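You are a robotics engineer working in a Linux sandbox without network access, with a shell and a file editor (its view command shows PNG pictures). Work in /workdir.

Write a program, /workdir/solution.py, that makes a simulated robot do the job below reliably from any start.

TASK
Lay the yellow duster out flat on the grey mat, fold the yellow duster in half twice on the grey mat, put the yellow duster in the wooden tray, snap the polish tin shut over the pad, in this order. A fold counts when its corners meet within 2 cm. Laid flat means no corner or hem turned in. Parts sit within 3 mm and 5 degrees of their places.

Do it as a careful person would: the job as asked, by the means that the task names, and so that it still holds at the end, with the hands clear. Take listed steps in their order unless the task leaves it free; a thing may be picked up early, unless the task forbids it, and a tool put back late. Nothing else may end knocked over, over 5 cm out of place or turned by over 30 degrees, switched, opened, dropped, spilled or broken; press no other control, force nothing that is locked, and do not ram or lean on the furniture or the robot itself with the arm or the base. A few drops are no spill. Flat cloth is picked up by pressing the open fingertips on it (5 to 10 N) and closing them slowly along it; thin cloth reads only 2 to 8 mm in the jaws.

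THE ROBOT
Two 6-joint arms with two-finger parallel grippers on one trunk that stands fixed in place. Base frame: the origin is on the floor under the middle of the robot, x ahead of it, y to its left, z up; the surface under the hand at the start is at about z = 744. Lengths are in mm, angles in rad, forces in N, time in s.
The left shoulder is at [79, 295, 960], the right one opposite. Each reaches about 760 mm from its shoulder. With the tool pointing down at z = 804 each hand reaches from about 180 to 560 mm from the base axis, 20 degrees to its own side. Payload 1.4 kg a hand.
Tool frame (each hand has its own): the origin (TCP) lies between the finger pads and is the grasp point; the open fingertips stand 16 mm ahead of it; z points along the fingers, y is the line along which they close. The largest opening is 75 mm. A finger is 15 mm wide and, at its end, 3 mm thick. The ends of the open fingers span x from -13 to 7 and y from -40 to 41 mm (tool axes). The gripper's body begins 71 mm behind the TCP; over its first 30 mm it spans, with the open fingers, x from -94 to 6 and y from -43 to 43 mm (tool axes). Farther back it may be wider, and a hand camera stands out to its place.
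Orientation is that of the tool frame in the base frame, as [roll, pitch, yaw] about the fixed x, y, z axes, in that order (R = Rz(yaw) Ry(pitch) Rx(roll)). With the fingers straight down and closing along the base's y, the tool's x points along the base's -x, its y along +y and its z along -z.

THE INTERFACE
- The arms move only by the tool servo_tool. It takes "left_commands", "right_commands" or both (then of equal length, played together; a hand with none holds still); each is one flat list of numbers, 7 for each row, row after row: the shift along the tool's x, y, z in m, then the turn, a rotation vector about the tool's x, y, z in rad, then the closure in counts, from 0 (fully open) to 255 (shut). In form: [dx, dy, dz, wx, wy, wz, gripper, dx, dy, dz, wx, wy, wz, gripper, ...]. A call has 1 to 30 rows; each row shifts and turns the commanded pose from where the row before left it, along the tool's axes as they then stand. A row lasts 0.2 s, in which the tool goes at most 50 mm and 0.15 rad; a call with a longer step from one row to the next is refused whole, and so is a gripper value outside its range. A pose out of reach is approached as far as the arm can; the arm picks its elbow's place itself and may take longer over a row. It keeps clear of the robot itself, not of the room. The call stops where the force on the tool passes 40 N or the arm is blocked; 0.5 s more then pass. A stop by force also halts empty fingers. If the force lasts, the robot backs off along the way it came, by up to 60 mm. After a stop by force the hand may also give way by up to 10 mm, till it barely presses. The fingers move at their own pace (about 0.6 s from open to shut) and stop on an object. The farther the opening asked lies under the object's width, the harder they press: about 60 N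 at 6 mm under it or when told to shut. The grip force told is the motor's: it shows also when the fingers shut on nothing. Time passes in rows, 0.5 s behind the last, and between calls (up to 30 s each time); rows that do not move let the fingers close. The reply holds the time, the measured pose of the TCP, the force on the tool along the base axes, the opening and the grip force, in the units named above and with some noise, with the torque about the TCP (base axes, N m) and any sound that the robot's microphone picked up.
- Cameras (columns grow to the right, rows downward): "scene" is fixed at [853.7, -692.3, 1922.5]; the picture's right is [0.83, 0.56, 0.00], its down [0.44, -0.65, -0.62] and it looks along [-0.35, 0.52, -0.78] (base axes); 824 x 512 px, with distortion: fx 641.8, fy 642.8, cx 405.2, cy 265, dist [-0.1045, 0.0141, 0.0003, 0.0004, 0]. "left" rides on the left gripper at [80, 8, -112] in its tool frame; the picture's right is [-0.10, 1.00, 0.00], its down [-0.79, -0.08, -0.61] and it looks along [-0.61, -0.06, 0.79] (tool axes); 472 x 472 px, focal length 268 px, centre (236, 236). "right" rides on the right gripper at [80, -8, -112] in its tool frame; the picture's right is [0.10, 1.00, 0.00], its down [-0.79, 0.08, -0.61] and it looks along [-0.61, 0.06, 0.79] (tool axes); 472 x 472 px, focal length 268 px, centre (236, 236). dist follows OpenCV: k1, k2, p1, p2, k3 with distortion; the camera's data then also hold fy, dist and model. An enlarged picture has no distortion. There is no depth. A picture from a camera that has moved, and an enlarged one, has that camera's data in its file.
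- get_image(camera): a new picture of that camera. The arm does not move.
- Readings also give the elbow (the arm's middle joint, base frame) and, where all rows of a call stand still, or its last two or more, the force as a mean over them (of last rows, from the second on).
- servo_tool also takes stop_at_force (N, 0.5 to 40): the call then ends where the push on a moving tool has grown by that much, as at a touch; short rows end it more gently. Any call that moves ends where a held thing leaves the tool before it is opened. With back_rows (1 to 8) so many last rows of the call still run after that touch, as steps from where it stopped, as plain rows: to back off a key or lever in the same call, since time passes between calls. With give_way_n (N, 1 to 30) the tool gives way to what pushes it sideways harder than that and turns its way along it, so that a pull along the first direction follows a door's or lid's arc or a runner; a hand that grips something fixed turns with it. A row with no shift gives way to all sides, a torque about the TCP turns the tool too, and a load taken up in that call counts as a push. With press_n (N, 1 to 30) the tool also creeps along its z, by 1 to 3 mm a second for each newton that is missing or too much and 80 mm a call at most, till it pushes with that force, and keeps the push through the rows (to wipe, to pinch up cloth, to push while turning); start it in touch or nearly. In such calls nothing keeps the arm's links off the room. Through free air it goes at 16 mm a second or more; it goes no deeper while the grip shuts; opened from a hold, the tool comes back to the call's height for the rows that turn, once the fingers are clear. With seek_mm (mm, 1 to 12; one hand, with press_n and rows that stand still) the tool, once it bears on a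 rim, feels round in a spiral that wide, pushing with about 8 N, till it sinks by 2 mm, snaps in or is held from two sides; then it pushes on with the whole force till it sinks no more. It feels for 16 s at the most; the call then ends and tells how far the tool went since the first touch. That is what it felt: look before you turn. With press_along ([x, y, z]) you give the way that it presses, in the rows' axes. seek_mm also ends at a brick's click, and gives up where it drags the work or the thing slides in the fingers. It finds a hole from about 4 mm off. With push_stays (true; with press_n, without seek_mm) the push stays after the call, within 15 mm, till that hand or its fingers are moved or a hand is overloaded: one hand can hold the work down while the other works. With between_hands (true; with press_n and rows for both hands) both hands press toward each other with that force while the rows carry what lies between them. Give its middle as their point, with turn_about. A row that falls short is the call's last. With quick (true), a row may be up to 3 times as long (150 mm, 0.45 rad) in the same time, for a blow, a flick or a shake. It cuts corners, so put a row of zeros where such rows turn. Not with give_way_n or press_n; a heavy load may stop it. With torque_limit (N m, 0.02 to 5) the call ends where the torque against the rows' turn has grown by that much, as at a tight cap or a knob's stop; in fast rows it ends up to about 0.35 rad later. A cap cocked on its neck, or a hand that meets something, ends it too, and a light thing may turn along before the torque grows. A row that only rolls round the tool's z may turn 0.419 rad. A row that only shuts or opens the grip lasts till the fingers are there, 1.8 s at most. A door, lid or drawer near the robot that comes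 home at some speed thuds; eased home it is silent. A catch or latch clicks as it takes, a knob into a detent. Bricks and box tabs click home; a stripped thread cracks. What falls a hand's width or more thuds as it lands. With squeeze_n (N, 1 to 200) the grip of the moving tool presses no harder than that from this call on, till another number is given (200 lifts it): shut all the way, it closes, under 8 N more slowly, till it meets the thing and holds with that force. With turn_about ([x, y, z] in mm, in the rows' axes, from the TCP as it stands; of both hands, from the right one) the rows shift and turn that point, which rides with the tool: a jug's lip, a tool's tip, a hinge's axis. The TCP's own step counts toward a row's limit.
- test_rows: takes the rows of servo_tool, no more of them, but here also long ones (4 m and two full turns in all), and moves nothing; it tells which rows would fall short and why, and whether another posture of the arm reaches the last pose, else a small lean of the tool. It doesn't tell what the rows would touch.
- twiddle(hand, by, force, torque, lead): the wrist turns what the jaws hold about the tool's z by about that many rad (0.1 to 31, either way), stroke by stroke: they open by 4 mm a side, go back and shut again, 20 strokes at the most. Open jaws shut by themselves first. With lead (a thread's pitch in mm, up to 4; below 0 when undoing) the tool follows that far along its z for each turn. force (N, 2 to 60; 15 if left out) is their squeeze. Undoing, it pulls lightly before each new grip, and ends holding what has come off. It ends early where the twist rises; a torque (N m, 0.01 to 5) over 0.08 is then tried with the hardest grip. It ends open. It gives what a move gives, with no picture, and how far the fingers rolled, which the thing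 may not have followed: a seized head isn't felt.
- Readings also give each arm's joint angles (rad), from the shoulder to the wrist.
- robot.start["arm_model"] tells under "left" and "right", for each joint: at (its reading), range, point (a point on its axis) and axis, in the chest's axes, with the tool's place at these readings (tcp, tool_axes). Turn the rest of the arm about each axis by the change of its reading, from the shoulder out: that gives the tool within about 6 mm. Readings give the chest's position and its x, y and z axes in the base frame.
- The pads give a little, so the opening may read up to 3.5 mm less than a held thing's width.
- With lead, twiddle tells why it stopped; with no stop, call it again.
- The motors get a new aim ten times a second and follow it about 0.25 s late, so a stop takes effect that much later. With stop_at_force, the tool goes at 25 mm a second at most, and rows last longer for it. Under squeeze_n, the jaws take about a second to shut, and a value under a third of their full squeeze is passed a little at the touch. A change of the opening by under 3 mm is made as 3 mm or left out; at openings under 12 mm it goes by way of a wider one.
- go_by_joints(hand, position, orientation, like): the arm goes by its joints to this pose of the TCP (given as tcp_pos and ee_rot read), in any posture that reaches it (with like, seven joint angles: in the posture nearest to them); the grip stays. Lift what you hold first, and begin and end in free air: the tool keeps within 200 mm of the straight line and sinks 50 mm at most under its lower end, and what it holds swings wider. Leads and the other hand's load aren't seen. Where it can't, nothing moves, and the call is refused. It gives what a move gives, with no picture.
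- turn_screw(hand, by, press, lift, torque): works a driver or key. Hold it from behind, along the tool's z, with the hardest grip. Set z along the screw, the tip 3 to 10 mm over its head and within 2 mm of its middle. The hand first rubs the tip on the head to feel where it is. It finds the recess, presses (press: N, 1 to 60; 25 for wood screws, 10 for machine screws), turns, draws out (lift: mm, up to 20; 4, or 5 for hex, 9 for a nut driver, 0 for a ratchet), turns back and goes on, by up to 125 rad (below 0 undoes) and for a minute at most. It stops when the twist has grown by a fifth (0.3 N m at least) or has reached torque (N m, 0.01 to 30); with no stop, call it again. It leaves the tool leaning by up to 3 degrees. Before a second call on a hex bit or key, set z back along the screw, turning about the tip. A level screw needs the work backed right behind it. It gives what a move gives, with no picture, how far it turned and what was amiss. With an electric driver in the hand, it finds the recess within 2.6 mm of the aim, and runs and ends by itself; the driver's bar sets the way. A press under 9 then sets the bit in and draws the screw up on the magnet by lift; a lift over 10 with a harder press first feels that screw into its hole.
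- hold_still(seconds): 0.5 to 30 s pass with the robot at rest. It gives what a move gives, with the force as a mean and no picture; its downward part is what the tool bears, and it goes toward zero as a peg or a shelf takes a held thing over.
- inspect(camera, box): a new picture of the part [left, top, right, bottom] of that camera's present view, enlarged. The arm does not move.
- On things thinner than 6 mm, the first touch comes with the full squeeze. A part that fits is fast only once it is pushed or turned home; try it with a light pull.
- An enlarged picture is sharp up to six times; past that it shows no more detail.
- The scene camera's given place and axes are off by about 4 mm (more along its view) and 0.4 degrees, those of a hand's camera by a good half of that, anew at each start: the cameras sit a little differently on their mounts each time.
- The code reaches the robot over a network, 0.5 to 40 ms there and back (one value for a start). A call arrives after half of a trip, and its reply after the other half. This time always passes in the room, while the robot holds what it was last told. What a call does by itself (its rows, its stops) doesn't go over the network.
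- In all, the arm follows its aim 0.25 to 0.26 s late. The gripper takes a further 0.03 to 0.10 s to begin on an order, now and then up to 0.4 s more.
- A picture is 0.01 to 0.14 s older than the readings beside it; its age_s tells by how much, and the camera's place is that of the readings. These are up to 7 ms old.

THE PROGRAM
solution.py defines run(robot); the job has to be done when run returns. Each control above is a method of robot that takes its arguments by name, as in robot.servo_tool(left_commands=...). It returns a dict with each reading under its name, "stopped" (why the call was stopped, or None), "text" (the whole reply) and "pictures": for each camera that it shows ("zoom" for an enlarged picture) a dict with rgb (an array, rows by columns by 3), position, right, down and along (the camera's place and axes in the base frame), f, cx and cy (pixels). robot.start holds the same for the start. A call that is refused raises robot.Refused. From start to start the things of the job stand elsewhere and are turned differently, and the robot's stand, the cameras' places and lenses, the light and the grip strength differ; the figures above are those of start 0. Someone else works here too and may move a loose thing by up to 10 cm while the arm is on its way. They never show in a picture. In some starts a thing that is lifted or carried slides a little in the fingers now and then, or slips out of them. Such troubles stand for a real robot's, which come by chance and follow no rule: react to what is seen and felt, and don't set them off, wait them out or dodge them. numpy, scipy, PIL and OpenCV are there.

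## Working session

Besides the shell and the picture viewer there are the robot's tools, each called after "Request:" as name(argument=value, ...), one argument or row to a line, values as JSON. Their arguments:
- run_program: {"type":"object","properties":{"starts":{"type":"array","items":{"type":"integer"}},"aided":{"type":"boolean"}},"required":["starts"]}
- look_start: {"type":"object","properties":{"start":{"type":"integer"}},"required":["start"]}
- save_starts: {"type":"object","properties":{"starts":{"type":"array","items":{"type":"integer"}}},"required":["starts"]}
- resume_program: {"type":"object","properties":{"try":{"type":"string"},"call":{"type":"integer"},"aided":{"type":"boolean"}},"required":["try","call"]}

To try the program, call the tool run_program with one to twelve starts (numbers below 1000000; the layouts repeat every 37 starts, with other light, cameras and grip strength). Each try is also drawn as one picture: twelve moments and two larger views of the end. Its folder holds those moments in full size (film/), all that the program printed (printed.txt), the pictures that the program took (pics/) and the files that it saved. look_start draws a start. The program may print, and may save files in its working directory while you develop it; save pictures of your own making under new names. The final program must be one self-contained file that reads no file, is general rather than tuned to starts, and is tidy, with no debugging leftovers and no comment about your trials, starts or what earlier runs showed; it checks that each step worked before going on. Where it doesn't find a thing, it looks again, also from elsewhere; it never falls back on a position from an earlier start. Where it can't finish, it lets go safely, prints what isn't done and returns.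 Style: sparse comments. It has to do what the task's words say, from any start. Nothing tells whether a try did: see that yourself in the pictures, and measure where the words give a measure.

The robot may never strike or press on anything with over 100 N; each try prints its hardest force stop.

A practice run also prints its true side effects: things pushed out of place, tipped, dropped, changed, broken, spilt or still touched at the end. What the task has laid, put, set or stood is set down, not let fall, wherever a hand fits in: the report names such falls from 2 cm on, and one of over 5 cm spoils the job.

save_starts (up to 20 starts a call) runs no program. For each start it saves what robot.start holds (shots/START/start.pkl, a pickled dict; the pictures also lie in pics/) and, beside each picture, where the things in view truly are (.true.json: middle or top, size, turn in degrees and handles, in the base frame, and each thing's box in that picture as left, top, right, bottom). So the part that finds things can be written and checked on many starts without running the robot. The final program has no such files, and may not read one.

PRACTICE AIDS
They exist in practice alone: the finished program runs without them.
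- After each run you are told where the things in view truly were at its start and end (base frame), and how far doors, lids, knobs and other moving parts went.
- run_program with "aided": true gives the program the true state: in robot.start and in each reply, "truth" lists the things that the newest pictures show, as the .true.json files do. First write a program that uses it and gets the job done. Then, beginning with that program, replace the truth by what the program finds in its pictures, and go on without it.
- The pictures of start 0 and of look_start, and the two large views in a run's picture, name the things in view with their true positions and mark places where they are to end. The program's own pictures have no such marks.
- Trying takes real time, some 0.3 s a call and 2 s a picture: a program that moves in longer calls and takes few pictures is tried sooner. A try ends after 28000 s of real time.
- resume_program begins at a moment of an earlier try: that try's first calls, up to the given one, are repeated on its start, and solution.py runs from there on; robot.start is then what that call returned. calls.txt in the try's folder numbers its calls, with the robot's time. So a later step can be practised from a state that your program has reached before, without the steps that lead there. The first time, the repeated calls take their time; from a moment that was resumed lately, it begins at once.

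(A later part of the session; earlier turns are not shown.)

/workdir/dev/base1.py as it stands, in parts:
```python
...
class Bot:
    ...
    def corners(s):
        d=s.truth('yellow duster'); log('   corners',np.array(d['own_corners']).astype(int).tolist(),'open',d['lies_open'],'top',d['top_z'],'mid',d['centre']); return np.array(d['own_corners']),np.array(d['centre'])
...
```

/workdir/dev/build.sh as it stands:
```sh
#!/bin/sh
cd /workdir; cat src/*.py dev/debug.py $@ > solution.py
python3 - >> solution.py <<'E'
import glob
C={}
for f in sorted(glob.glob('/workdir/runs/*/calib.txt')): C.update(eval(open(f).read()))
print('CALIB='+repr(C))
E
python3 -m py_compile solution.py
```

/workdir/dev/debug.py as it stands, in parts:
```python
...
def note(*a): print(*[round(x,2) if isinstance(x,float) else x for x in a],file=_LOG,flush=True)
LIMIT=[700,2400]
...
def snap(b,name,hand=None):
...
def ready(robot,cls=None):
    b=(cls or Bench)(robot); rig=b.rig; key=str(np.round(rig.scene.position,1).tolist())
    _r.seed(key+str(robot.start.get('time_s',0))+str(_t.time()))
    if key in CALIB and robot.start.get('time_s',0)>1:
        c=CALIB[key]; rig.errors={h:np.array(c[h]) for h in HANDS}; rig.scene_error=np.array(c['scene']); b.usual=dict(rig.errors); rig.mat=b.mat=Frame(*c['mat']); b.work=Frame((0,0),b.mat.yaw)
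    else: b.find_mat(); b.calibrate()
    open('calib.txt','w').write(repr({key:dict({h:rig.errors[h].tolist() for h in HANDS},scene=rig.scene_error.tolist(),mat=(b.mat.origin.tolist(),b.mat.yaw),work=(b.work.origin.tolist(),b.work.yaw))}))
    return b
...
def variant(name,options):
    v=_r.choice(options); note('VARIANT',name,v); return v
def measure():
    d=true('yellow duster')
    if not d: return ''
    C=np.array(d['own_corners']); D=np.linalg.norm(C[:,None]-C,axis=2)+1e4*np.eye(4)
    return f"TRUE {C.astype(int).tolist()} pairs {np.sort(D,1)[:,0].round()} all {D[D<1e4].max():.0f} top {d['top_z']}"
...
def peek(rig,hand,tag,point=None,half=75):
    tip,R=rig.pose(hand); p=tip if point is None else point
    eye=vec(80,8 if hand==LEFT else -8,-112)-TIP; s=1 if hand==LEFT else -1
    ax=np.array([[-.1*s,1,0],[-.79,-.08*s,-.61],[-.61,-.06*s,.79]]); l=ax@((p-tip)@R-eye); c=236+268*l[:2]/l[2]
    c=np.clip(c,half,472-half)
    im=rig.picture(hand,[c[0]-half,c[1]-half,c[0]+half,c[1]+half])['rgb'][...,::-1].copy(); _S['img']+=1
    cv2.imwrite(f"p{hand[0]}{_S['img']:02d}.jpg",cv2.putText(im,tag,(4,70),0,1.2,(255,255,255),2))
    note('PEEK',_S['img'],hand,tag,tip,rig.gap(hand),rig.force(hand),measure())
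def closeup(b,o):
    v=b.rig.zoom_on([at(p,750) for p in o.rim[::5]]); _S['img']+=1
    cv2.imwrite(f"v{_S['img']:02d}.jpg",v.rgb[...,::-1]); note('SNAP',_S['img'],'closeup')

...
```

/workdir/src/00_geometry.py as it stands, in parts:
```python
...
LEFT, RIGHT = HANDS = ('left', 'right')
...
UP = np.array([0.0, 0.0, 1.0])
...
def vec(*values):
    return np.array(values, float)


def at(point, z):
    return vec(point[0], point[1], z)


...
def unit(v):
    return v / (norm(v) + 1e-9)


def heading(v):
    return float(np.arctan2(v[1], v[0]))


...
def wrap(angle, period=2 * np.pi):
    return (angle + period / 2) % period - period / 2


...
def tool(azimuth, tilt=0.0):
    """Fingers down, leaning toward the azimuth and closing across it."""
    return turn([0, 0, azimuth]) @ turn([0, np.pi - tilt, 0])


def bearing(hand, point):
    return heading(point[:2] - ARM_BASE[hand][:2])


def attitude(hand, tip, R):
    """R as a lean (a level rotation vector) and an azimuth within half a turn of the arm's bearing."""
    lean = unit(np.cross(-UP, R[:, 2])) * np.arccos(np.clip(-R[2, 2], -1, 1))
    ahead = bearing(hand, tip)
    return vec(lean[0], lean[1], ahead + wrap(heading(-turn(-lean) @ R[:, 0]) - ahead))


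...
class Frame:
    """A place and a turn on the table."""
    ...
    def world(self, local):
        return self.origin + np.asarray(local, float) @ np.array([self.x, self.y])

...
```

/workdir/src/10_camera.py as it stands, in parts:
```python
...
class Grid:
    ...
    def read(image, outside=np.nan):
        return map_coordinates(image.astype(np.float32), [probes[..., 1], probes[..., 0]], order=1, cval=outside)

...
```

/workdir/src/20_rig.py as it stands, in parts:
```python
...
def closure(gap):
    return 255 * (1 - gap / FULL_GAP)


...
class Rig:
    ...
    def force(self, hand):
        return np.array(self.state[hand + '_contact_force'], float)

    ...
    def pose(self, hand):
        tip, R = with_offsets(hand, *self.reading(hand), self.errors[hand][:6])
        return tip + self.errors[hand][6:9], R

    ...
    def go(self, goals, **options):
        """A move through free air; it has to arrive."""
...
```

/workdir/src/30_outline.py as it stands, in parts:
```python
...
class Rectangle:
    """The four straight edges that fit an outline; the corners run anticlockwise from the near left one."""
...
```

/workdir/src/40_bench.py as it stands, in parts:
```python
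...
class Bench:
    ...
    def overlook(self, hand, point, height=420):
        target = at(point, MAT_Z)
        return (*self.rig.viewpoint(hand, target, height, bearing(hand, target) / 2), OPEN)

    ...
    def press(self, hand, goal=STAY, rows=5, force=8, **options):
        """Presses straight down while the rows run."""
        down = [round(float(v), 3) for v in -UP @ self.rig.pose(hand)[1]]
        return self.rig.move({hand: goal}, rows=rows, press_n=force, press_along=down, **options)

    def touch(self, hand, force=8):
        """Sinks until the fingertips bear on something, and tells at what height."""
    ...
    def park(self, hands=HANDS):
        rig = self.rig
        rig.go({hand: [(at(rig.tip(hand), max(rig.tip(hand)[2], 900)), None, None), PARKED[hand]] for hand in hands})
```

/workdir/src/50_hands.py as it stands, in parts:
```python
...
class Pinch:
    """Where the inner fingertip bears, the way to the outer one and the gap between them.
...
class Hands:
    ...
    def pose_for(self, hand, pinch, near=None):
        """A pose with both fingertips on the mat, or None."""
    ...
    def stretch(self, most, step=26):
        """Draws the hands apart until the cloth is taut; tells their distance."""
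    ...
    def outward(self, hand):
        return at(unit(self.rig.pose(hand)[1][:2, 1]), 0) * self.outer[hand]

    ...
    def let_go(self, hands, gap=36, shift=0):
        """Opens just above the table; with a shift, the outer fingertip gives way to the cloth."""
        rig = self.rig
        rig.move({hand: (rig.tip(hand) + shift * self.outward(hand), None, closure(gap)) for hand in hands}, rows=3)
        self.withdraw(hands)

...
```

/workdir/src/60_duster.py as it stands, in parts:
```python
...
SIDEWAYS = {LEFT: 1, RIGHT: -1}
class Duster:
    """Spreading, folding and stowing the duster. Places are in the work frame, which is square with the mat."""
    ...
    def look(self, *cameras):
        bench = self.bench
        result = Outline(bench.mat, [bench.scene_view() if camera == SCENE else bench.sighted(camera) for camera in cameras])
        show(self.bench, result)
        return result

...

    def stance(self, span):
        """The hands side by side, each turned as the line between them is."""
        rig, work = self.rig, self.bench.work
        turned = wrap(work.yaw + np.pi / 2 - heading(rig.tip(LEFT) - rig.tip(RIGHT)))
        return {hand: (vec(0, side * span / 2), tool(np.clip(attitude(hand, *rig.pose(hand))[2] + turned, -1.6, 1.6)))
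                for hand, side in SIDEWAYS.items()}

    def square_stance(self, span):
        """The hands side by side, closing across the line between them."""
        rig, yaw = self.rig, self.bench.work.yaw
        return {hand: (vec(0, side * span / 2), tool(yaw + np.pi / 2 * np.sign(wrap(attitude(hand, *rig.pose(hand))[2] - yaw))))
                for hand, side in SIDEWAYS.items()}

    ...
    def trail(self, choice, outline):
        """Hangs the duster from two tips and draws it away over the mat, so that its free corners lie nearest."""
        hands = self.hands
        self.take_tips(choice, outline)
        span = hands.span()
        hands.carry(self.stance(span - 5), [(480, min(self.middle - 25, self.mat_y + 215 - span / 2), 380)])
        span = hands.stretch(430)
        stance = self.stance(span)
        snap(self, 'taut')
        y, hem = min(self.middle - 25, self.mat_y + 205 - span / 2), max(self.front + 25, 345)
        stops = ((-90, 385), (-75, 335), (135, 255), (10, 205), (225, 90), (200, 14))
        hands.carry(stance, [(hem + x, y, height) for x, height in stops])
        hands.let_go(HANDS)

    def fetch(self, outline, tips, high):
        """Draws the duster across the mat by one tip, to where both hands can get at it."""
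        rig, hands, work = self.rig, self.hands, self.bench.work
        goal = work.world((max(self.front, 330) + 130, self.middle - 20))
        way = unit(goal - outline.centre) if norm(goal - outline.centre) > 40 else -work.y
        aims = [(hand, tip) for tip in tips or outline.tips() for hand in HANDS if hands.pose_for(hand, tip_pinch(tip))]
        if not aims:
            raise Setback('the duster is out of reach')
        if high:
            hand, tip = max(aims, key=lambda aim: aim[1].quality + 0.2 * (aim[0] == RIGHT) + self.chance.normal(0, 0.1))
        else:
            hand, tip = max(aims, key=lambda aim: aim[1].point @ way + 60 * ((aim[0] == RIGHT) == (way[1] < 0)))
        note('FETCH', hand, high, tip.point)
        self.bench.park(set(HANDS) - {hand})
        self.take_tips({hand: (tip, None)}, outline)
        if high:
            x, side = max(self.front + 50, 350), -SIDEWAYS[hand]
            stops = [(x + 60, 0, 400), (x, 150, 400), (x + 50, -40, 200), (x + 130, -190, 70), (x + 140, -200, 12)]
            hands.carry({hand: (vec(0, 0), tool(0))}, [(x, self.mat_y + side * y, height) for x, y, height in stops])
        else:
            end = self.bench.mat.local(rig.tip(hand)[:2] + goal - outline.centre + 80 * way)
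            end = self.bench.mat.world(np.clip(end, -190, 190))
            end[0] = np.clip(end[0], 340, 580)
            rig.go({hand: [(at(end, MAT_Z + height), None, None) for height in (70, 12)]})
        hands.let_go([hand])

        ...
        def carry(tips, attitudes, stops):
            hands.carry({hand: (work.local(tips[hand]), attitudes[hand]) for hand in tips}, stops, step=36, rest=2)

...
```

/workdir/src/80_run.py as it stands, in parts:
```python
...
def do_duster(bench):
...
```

View /workdir/view/a.jpg

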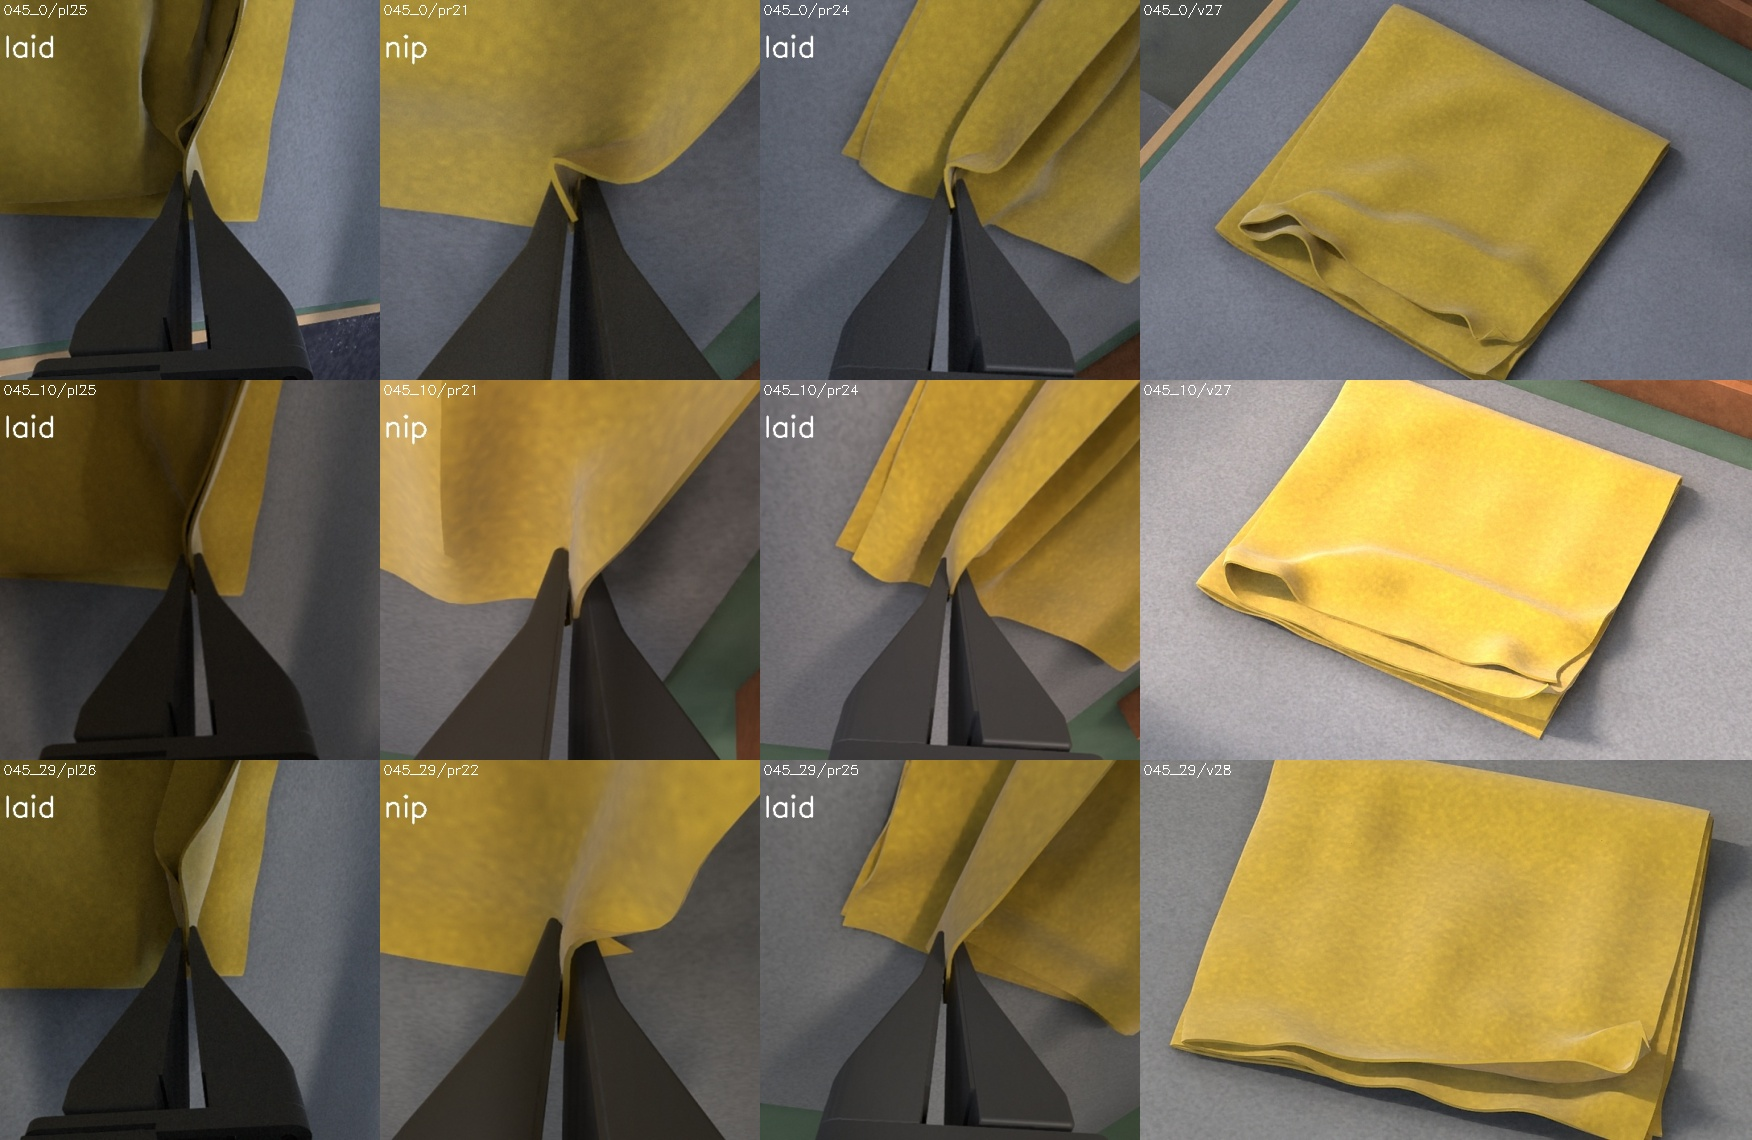

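```bash
cd /workdir && for s in 0 5 10 19 29; do echo "$s: $(grep -B8 -E "^PACK" runs/045_start$s/log.txt | grep -E '^  #' | tail -2 | cut -c1-60 | tr '\n' '|')  STRIP $(grep -B9 -E "^STRIP" runs/045_start$s/log.txt | grep -E '^  #' | tail -1 | cut -c1-30) FLAT $(grep -B9 -E "^SURVEY" runs/045_start$s/log.txt | grep -E '^  #' | tail -1 | cut -c1-30)"; grep -E "^PACK" runs/045_start$s/log.txt | cut -c90-250; done; tail -3 runs/045_start10/calls.txt | cut -c1-200; cat dev/plan.py dev/f2.sh
cat > dev/iron.py <<'E'
def iron(D, hand, corner, out, back=58, start=14, force=6):
    rig, hands, bench = D.rig, D.hands, D.bench
    pinch = Pinch(corner - back * out, out, start, play=0.1)
    tip, R = hands.pose_for(hand, pinch)
    hands.outer[hand] = np.sign(R[:2, 1] @ out)
    rig.go({hand: [(tip + h * UP, R, closure(start)) for h in (90, 30, 12)]}, step=30)
    bench.touch(hand, force)
    note('IRON down', rig.tip(hand), rig.force(hand), np.degrees(attitude(hand, tip, R)))
    bench.press(hand, (rig.tip(hand) + hands.outward(hand) * (70 - start) / 2, None, closure(70)), rows=10, force=force)
    note('IRON swept', rig.tip(hand), rig.force(hand))
    peek(rig, hand, 'swept', half=130)
    rig.go({hand: (rig.tip(hand) + 80 * UP, None, None)})
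    peek(rig, hand, 'after', at(corner, 750), half=60)
def main(robot):
    b=ready(robot); D=Duster(b); rig=b.rig
    o=D.look(LEFT); pack=Rectangle(o,b.work); note('PACK',pack.corners.ravel(),measure())
    b.park([LEFT]); f=Frame((0,0),pack.yaw)
    iron(D,RIGHT,pack.corners[2]-14*f.x,-f.y)
    b.park([RIGHT]); closeup(D,o)
    iron(D,RIGHT,pack.corners[2],unit(f.x-f.y))
    b.park([RIGHT]); closeup(D,o)
E
dev/build.sh dev/iron.py
```

```text
0:   #166 servo_tool t=196.3 w=547 9  r[318, -332, 1055] F[0, -|  #167 servo_tool t=200.9 w=550 20  l[336, -34, 1023] F[1, -|  STRIP   #123 servo_tool t=148.7 w=37 FLAT   #96 servo_tool t=115.1 w=280
 [[528, -162, 758], [517, -137, 758], [533, -164, 745], [534, -156, 745]] pairs [14. 27.  8.  8.] all 34 top 766.0
5:   #169 servo_tool t=201.0 w=549 9  r[321, -338, 1055] F[1, 0|  #170 servo_tool t=205.6 w=552 20  l[318, -26, 1028] F[-2, |  STRIP   #124 servo_tool t=150.9 w=37 FLAT   #95 servo_tool t=115.0 w=279
 [[506, -158, 763], [499, -173, 754], [516, -163, 748], [515, -168, 747]] pairs [19. 18.  5.  5.] all 21 top 766.0
10:   #169 servo_tool t=209.0 w=612 9  r[323, -329, 1052] F[0, 0|  #170 servo_tool t=213.5 w=615 20  l[321, -34, 1026] F[-1, |  STRIP   #120 servo_tool t=156.2 w=41 FLAT   #96 servo_tool t=123.8 w=321
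 [[527, -175, 771], [528, -163, 761], [529, -184, 745], [530, -177, 750]] pairs [16. 16.  9.  9.] all 28 top 771.0
19:   #207 servo_tool t=240.8 w=719 10  r[310, -322, 1052] F[1, |  #208 servo_tool t=245.4 w=722 20  l[356, -22, 1026] F[-1, |  STRIP   #163 servo_tool t=191.5 w=54 FLAT   #132 servo_tool t=155.8 w=42
 [[558, -148, 754], [537, -149, 747], [537, -149, 745], [544, -137, 768]] pairs [22.  2.  2. 23.] all 27 top 768.0
29:   #183 servo_tool t=212.2 w=602 9  r[330, -333, 1060] F[1, 0|  #184 servo_tool t=216.7 w=605 20  l[330, -30, 1032] F[1, -|  STRIP   #138 servo_tool t=162.4 w=44 FLAT   #112 servo_tool t=129.1 w=35
 [[544, -158, 746], [541, -161, 745], [531, -143, 775], [538, -166, 745]] pairs [ 4.  4. 35.  6.] all 38 top 775.0
248 298.2 s servo_tool
249 299.2 s servo_tool
250 302.9 s servo_tool
STOW=('low',); BITE=28; LAND=24; TILT=.55; TENSION=0; FAR='scoop'
BITE=31; LAND=36; INSET=18; BRUSH=4
def main(robot):
    LIMIT[:]=[900,2400]
    b=ready(robot); d=Duster(b)
    d.stow(d.fold_twice(d.look(*HANDS)))
#!/bin/sh
cd /workdir; cat > dev/plan.py <<F
STOW=('low',); BITE=28; LAND=24; TILT=.55; TENSION=0; FAR='scoop'
$1
def main(robot):
    LIMIT[:]=[900,2400]
    b=ready(robot); d=Duster(b)
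    d.stow(d.fold_twice(d.look(*HANDS)))
F
dev/build.sh dev/plan.py
```

```bash
cd /workdir && for s in 1 3 4 28; do echo == $s; grep -B4 -E "SETBACK" runs/045_start$s/log.txt | grep -vE "get_image|^--|sighted" | cut -c1-170 | head -14; done; python3 dev/seq.py 045 190 -10 1 2 3 4 9 16 28
```

```text
== 1
  #235 servo_tool t=280.1 w=794 7 {'press_n': 8} r[446, -230, 761] F[0, -4, 10] g4.4
  #236 servo_tool t=280.8 w=796 1  r[446, -230, 761] F[-1, -4, 8] g4.4
NIP right => 4.4 at [ 434.7 -248.4] err [-0.1 -0.6  1. ] att [ -1.   -2.7 -19.6]
  #237 servo_tool t=282.2 w=802 2  l[529, -46, 821] F[1, -1, -1] g3.2 r[449, -229, 824] F[0, 0, -1] g2.4
SETBACK the way is out of the left arm's reach
SNAP 26 taut corners [[500, -327, 1116], [524, -371, 882], [494, -94, 819], [453, -64, 1139]] open 0.1 top 1154.0 [ 474.1  -77.9 1127.1] [ 484.5 -327.1 1127.8]
  #292 servo_tool t=366.2 w=994 25  l[584, -68, 782] F[0, -2, 1] g2.8 r[588, -320, 774] F[1, 2, 1] g2.4
  #293 servo_tool t=367.9 w=999 3  l[583, -60, 776] F[0, 0, -1] g35.6 r[585, -329, 770] F[2, 0, 0] g36.4
  #294 servo_tool t=368.9 w=1002 2  l[542, -30, 838] F[2, -1, 0] g35.6 r[573, -326, 847] F[1, 0, 0] g36.4
SETBACK the duster does not lie flat
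== 3
  #183 servo_tool t=214.3 w=643 1  l[451, -2, 1144] F[2, -3, 1] g2.2 r[466, -303, 1140] F[-2, 2, -2] g1.9
  #184 servo_tool t=215.1 w=645 1  l[451, -1, 1146] F[-1, -3, -1] g2.2 r[466, -308, 1141] F[1, 3, 2] g1.9
stretch 308.09 3.2
SNAP 19 taut corners [[464, -23, 1090], [503, -296, 1150], [487, -262, 836], [494, 29, 920]] open 0.11 top 1162.0 [ 477.8   -6.  1130.6] [ 479.9 -314.1 1128.3]
SETBACK the way is out of the left arm's reach
SNAP 31 taut corners [[456, 36, 1132], [521, -243, 1012], [452, -366, 1118], [528, -200, 951]] open 0.17 top 1159.0 [ 477.2   33.9 1128.8] [ 477.9 -386.7 1125.9]
  #324 servo_tool t=383.5 w=1055 26  l[536, 39, 781] F[1, -3, 1] g1.9 r[548, -390, 777] F[2, 3, 0] g4.3
  #325 servo_tool t=384.6 w=1060 3  l[534, 48, 780] F[-1, 0, 1] g36.3 r[548, -399, 774] F[4, 0, -1] g36.0
  #326 servo_tool t=385.6 w=1061 2  l[514, 57, 855] F[1, 0, -1] g36.3 r[539, -396, 855] F[-2, 1, -1] g36.0
SETBACK the duster does not lie flat
== 4
  #89 servo_tool t=107.5 w=272 7 {'press_n': 8} r[412, -272, 760] F[0, -3, 10] g4.2
  #90 servo_tool t=108.3 w=275 1  r[412, -272, 760] F[1, -2, 10] g4.2
NIP right => 4.2 at [ 424.5 -277.5] err [-0.6 -0.8 -0.8] att [ 0.3 -2.9  5.2]
  #91 servo_tool t=109.8 w=279 2  l[470, -51, 826] F[0, 0, -1] g2.5 r[410, -268, 827] F[0, 1, 0] g2.1
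SETBACK the way is out of the left arm's reach
  #301 servo_tool t=381.0 w=1002 5 {'press_n': 6} l[370, 0, 763] F[0, 0, 7] g2.2
  #302 servo_tool t=382.5 w=1005 5 {'press_n': 6} r[378, -338, 759] F[-2, 0, 10] g2.0
  #303 servo_tool t=384.5 w=1009 7 {'press_n': 6} l[347, 1, 764] F[4, -2, 7] g46.1 r[362, -338, 761] F[4, 0, 8] g45.9
  #304 servo_tool t=385.4 w=1011 2  l[337, 5, 837] F[0, 0, 0] g46.4 r[343, -337, 835] F[0, 1, 0] g46.3
SETBACK the duster does not lie flat
  #332 servo_tool t=418.3 w=1038 1  l[389, 83, 805] F[0, 0, 1] g29.4
  #333 servo_tool t=419.0 w=1039 1  l[388, 83, 805] F[0, -1, 0] g29.4
PAD down [399.8  94.8 783.4] [-0.4 -0.9 -0.2] TRUE off [3.0, 2.0] z 788.0 tilt 1 tin [394.0, 84.0, 763.0] 0
  locate tin [410.1  86.5] 0.26
== 28
  #74 servo_tool t=90.7 w=178 1  l[384, -257, 1150] F[-1, -3, 2] g2.7 r[231, -425, 1137] F[2, 2, 0] g2.2
  #75 servo_tool t=91.4 w=180 1  l[385, -257, 1152] F[-4, 0, -1] g2.7 r[228, -428, 1138] F[3, 3, -1] g2.2
stretch 242.73 3.13
SNAP 7 taut corners [[380, -304, 808], [391, -265, 1129], [256, -473, 1089], [191, -433, 840]] open 0.11 top 1156.0 [ 407.2 -267.2 1126.8] [ 233.8 -437.1 1126.2]
SETBACK the way is out of the right arm's reach
  #127 servo_tool t=165.0 w=386 1  l[416, -233, 1151] F[1, -2, 1] g2.5 r[210, -454, 1136] F[0, 2, -2] g2.1 stops so far: 1, the hardest at 40 N
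  #128 servo_tool t=165.7 w=388 1  l[417, -230, 1151] F[-3, -1, -1] g2.5 r[202, -459, 1136] F[2, 3, -2] g2.1 stops so far: 1, the hardest at 40 N
stretch 326.32 3.22
SNAP 12 taut corners [[210, -492, 1070], [209, -498, 924], [448, -255, 892], [459, -243, 1095]] open 0.18 top 1140.0 [ 438.7 -237.9 1122.6] [ 207.9 -468.6 1124.8]
SETBACK the way is out of the right arm's reach
  #132 servo_tool t=171.2 w=403 2  l[450, -122, 852] F[1, -1, -1] g35.5 r[226, -414, 854] F[0, 1, -1] g36.1 right hand out of reach, approached as far as the arm can: row
  #133 servo_tool t=172.5 w=404 10  l[424, -124, 875] F[1, 0, -1] g40.5 r[226, -413, 854] F[0, 0, 0] g40.2 right hand out of reach, approached as far as the arm can: row 
  #134 servo_tool t=173.8 w=405 10  l[403, -125, 892] F[0, -1, 0] g74.5 r[226, -413, 854] F[0, 1, 0] g75.0 right hand out of reach, approached as far as the arm can: row 
  #135 servo_tool t=174.5 w=406 10  l[384, -126, 908] F[1, -1, -1] g74.5 r[226, -413, 854] F[0, 1, 0] g75.0 right hand out of reach, approached as far as the arm can: row
```

View /workdir/view/a.jpg

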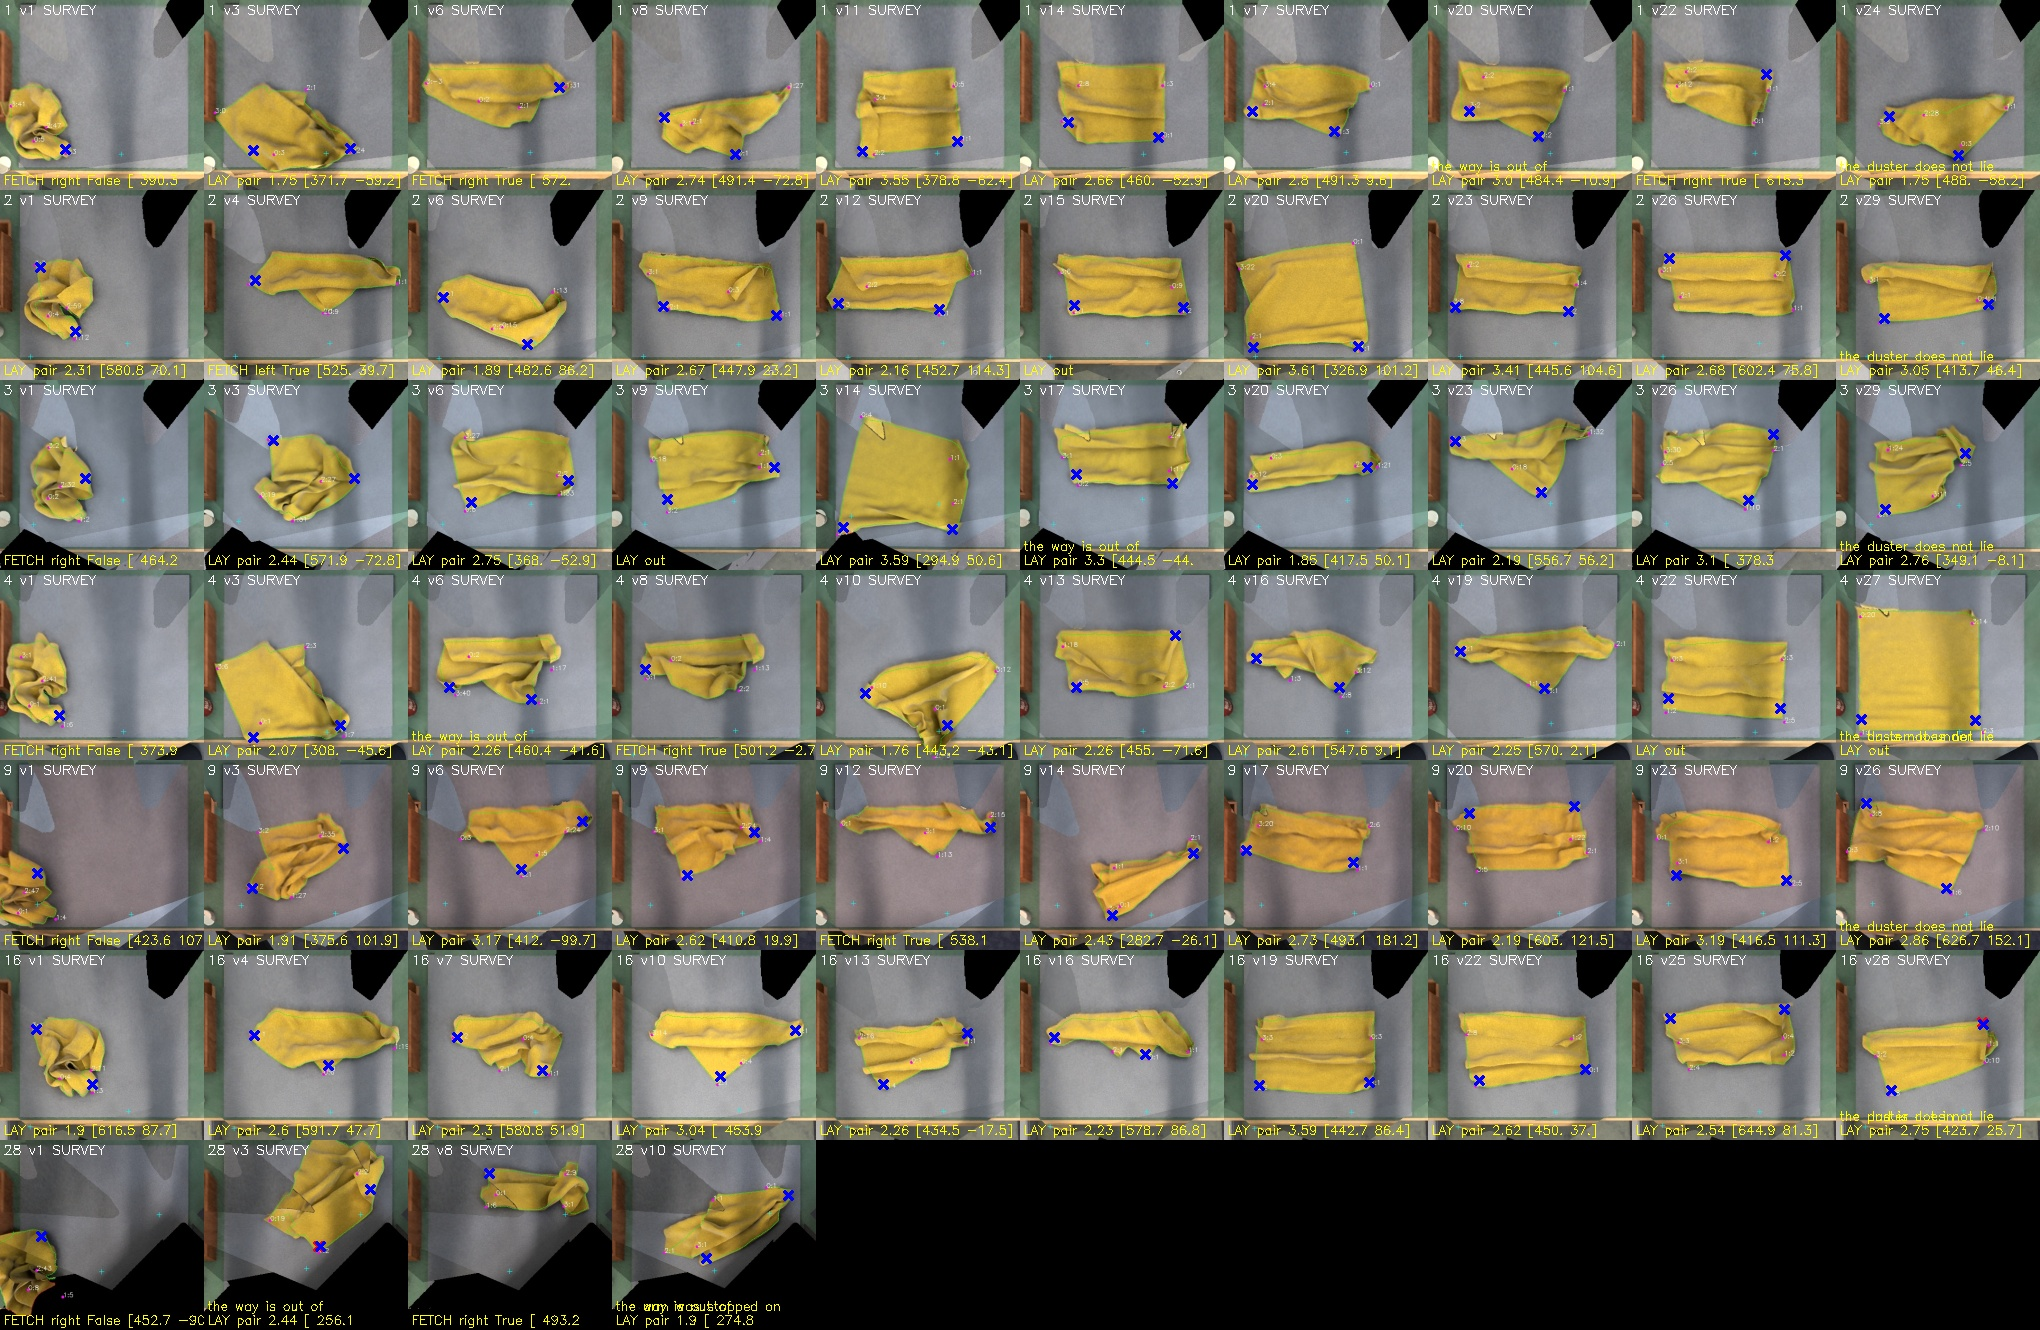

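```bash
cd /workdir && grep -n -A48 "def fold_twice" dev/60_creaselift.txt | cut -c1-190; for d in runs/02[89]* runs/03[0-9]*; do echo "$d $(grep -E '^PACK' $d/log.txt | sed -E 's/.*TRUE//' | cut -c1-130)"; done | head -30
```

```text
229:    def fold_twice(self, outline):
230-        """Lifts the strip by the middles of its long edges and trails both halves to the right of the crease."""
231-        rig, hands, work = self.rig, self.hands, self.bench.work
232-        strip = Rectangle(outline, work)
233-        pinches = {}
234-        for hand, edge in ((LEFT, NEAR_EDGE), (RIGHT, FAR_EDGE)):
235-            middle, along = strip.middle(edge)
236-            pinches[hand] = Pinch(middle + BITE * across(along) - BIAS * work.y, -across(along), BITE + 8, play=0.1, tilt=TILT)
237-        if FAR == 'along': pinches[RIGHT] = even_pinch(middle + 7 * across(along), along, 44) #dev
238-        rig.go({RIGHT: (at(work.world(work.local(strip.centre) + [0, -200]), MAT_Z + 260), tool(work.yaw), None)})
239-        self.approach(hands.poses_for({LEFT: pinches[LEFT]}), outline, 100)
240-        hands.grasp(LEFT, lambda _: pinches[LEFT])
241-        held = {LEFT: from_attitude(vec(*work.world((-0.6, -0.4)), attitude(LEFT, *rig.pose(LEFT))[2]))}
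242-        rig.go({LEFT: (rig.tip(LEFT) + 8 * UP, held[LEFT], None)})
243-        hands.hover(hands.poses_for({RIGHT: pinches[RIGHT]}), 100)
244-        self.look([RIGHT])
245-        hands.grasp(RIGHT, lambda _: pinches[RIGHT])
246-        peek(rig, RIGHT, 'far')
247-        held[RIGHT] = from_attitude(vec(*work.world((0.6, 0)), attitude(RIGHT, *rig.pose(RIGHT))[2]))
248-        x, y = work.local((rig.tip(LEFT) + rig.tip(RIGHT)) / 2)
249-        stance = {hand: (vec(-side * (hands.span() + TENSION) / 2, 0), held[hand]) for hand, side in SIDEWAYS.items()}
250-        end = min(60, self.mat_y + 225)
251-        hands.carry(stance, [(x, y, 60), (x, y, 170), (x, end - 245, 180)], rest=3)
252-        note('CLEAR', clearance({hand: rig.pose(hand) for hand in HANDS}))
253-        snap(self, 'quarter')
254-        peek(rig, RIGHT, 'hang', half=130)
255-        stops = [(-235, 150), (-180, 120), (-44, 40), (-14, 18), (0, 10)]
256-        hands.carry(stance, [(x, end + side, height) for side, height in stops], step=36)
257-        peek(rig, RIGHT, 'laid', half=130)
258-        hands.let_go(HANDS, 30, 14)
259-        self.bench.park([RIGHT])
260-        rig.go({LEFT: self.bench.overlook(LEFT, work.world((x - 10, end - 80)), 360)}, rest=1)
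261-        outline = self.look([LEFT])
262-        pack = Rectangle(outline, work)
263-        note('PACK', 'lengths', pack.lengths, 'dent', float(pack.dent), 'strip was', strip.lengths, measure())
264-        closeup(self, outline)
265-        if pack.dent > 16 or abs(pack.lengths - [strip.width / 2, strip.depth] * 2).max() > 16:
266-            fault('the second fold is not neat')
267-        return outline
268-
269-    # stowing
270-
271-    def find_tray(self):
272-        bench, rig = self.bench, self.rig
273-        for spot in ((0, 400), (-60, 330), (40, 470)):
274-            rig.go({LEFT: bench.overlook(LEFT, bench.mat.world(spot), 440)}, rest=1)
275-            tray = self.tray_in([bench.sighted(LEFT), bench.scene_view()])
276-            if tray:
277-                return tray
runs/028_start0  [[460, -185, 746], [402, -14, 745], [525, -293, 745], [473, -192, 745]] pairs [ 15. 181. 114.  15.] all 305 top 787.0
runs/029_start0 
runs/030_start0  [[541, -70, 745], [535, -90, 745], [534, -117, 745], [530, -111, 747]] pairs [21. 21.  7.  7.] all 48 top 771.0
runs/031_start0  [[547, -69, 745], [545, -83, 747], [516, -123, 745], [522, -111, 745]] pairs [14. 14. 13. 13.] all 62 top 770.0
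runs/032_start0  [[543, -83, 747], [454, -94, 745], [439, -145, 750], [525, -99, 745]] pairs [24. 53. 53. 24.] all 121 top 784.0
runs/033_start0 
runs/034_start0  [[507, -177, 752], [512, -147, 758], [516, -152, 745], [514, -152, 747]] pairs [26. 12.  3.  3.] all 31 top 763.0
runs/035_start0  [[503, -164, 760], [309, 12, 751], [498, -168, 745], [496, -163, 747]] pairs [ 15. 256.   6.   6.] all 262 top 782.0
runs/036_start0  [[485, -151, 785], [320, -4, 765], [505, -174, 745], [505, -168, 747]] pairs [ 46. 222.   6.   6.] all 252 top 785.0
runs/037_start0  [[498, -157, 767], [484, -120, 759], [499, -165, 745], [499, -156, 747]] pairs [20. 40.  9.  9.] all 49 top 767.0
runs/038_start0  [[524, -168, 761], [498, -149, 779], [518, -175, 745], [516, -167, 747]] pairs [16. 37.  8.  8.] all 47 top 779.0
runs/039_start0  [[505, -132, 745], [386, 15, 763], [494, 40, 745], [413, -145, 754]] pairs [ 93. 112. 112.  93.] all 202 top 781.0
```

```bash
cd /workdir && python3 - <<'E'
import re
p='src/60_duster.py'; s=open(p).read()
old=s[s.index("    def stance(self, span):"):s.index("    def square_stance")]
new='''    def stance(self, span, y):
        """The hands side by side, each turned as the line between them is, as far as its wrist allows."""
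        rig, work = self.rig, self.bench.work
        turned = wrap(work.yaw + np.pi / 2 - heading(rig.tip(LEFT) - rig.tip(RIGHT)))
        stance = {}
        for hand, side in SIDEWAYS.items():
            ahead = bearing(hand, work.world((380, y + side * span / 2)))
            azimuth = np.clip(attitude(hand, *rig.pose(hand))[2] + turned, max(ahead, 0) - 1.6, min(ahead, 0) + 1.6)
            stance[hand] = vec(0, side * span / 2), tool(azimuth)
        return stance

'''
s=s.replace(old,new)
old=s[s.index("        span = hands.span()\n"):s.index("    def fetch(")]
new='''        span = hands.span()
        y = min(self.middle, self.mat_y + 215 - span / 2)
        hands.carry(self.stance(span - 5, y), [(480, y, 380)])
        span = hands.stretch(430)
        snap(self, 'taut')
        y, hem = min(self.middle, self.mat_y + 205 - span / 2), max(self.front + 20, 335)
        stops = ((-75, 385), (-60, 335), (100, 215), (275, 135), (285, 14))
        hands.carry(self.stance(span, y), [(hem + x, y, height) for x, height in stops])
        hands.let_go(HANDS)

'''
s=s.replace(old,new)
s=s.replace('''        closeup(self, outline)
        if pack.dent > 16''','''        closeup(self, outline)
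        outline = ironing(self, outline) #dev
        if pack.dent > 16''')
open(p,'w').write(s)
E
cat > dev/x10.py <<'E'
ROUNDS,TIMES=8,1
def iron(D, hand, corner, out, back=58, start=14, force=6):
    rig, hands, bench = D.rig, D.hands, D.bench
    pinch = Pinch(corner - back * out, out, start, play=0.2)
    tip, R = hands.pose_for(hand, pinch)
    hands.outer[hand] = np.sign(R[:2, 1] @ out)
    rig.go({hand: [(tip + h * UP, R, closure(start)) for h in (90, 30, 12)]}, step=30)
    bench.touch(hand, force)
    note('IRON down', rig.tip(hand), rig.force(hand), np.degrees(attitude(hand, tip, R)))
    bench.press(hand, (rig.tip(hand) + hands.outward(hand) * (70 - start) / 2, None, closure(70)), rows=10, force=force)
    note('IRON swept', rig.tip(hand), rig.force(hand))
    peek(rig, hand, 'swept', half=130)
    rig.go({hand: (rig.tip(hand) + 80 * UP, None, None)})
    peek(rig, hand, 'after', at(corner, 750), half=60)
def ironing(D,o):
    b=D.bench; pack=Rectangle(o,b.work); b.park([LEFT]); f=Frame((0,0),pack.yaw)
    for v in variant('iron',['yd','dy']):
        if v=='y': iron(D,RIGHT,pack.corners[2]-14*f.x,-f.y)
        else: iron(D,RIGHT,pack.corners[2],unit(f.x-f.y))
    b.park([RIGHT]); closeup(D,o)
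    D.rig.go({LEFT: b.overlook(LEFT, pack.centre, 360)}, rest=1)
    o=D.look(LEFT); note('IRONED',measure())
    return o
def main(robot):
    LIMIT[:]=[1100,1150]
    b=ready(robot)
    try: do_duster(b)
    except Setback as e: note('GAVE UP',e); b.park()
E
dev/build.sh dev/x10.py
```

```text
(no output)
```

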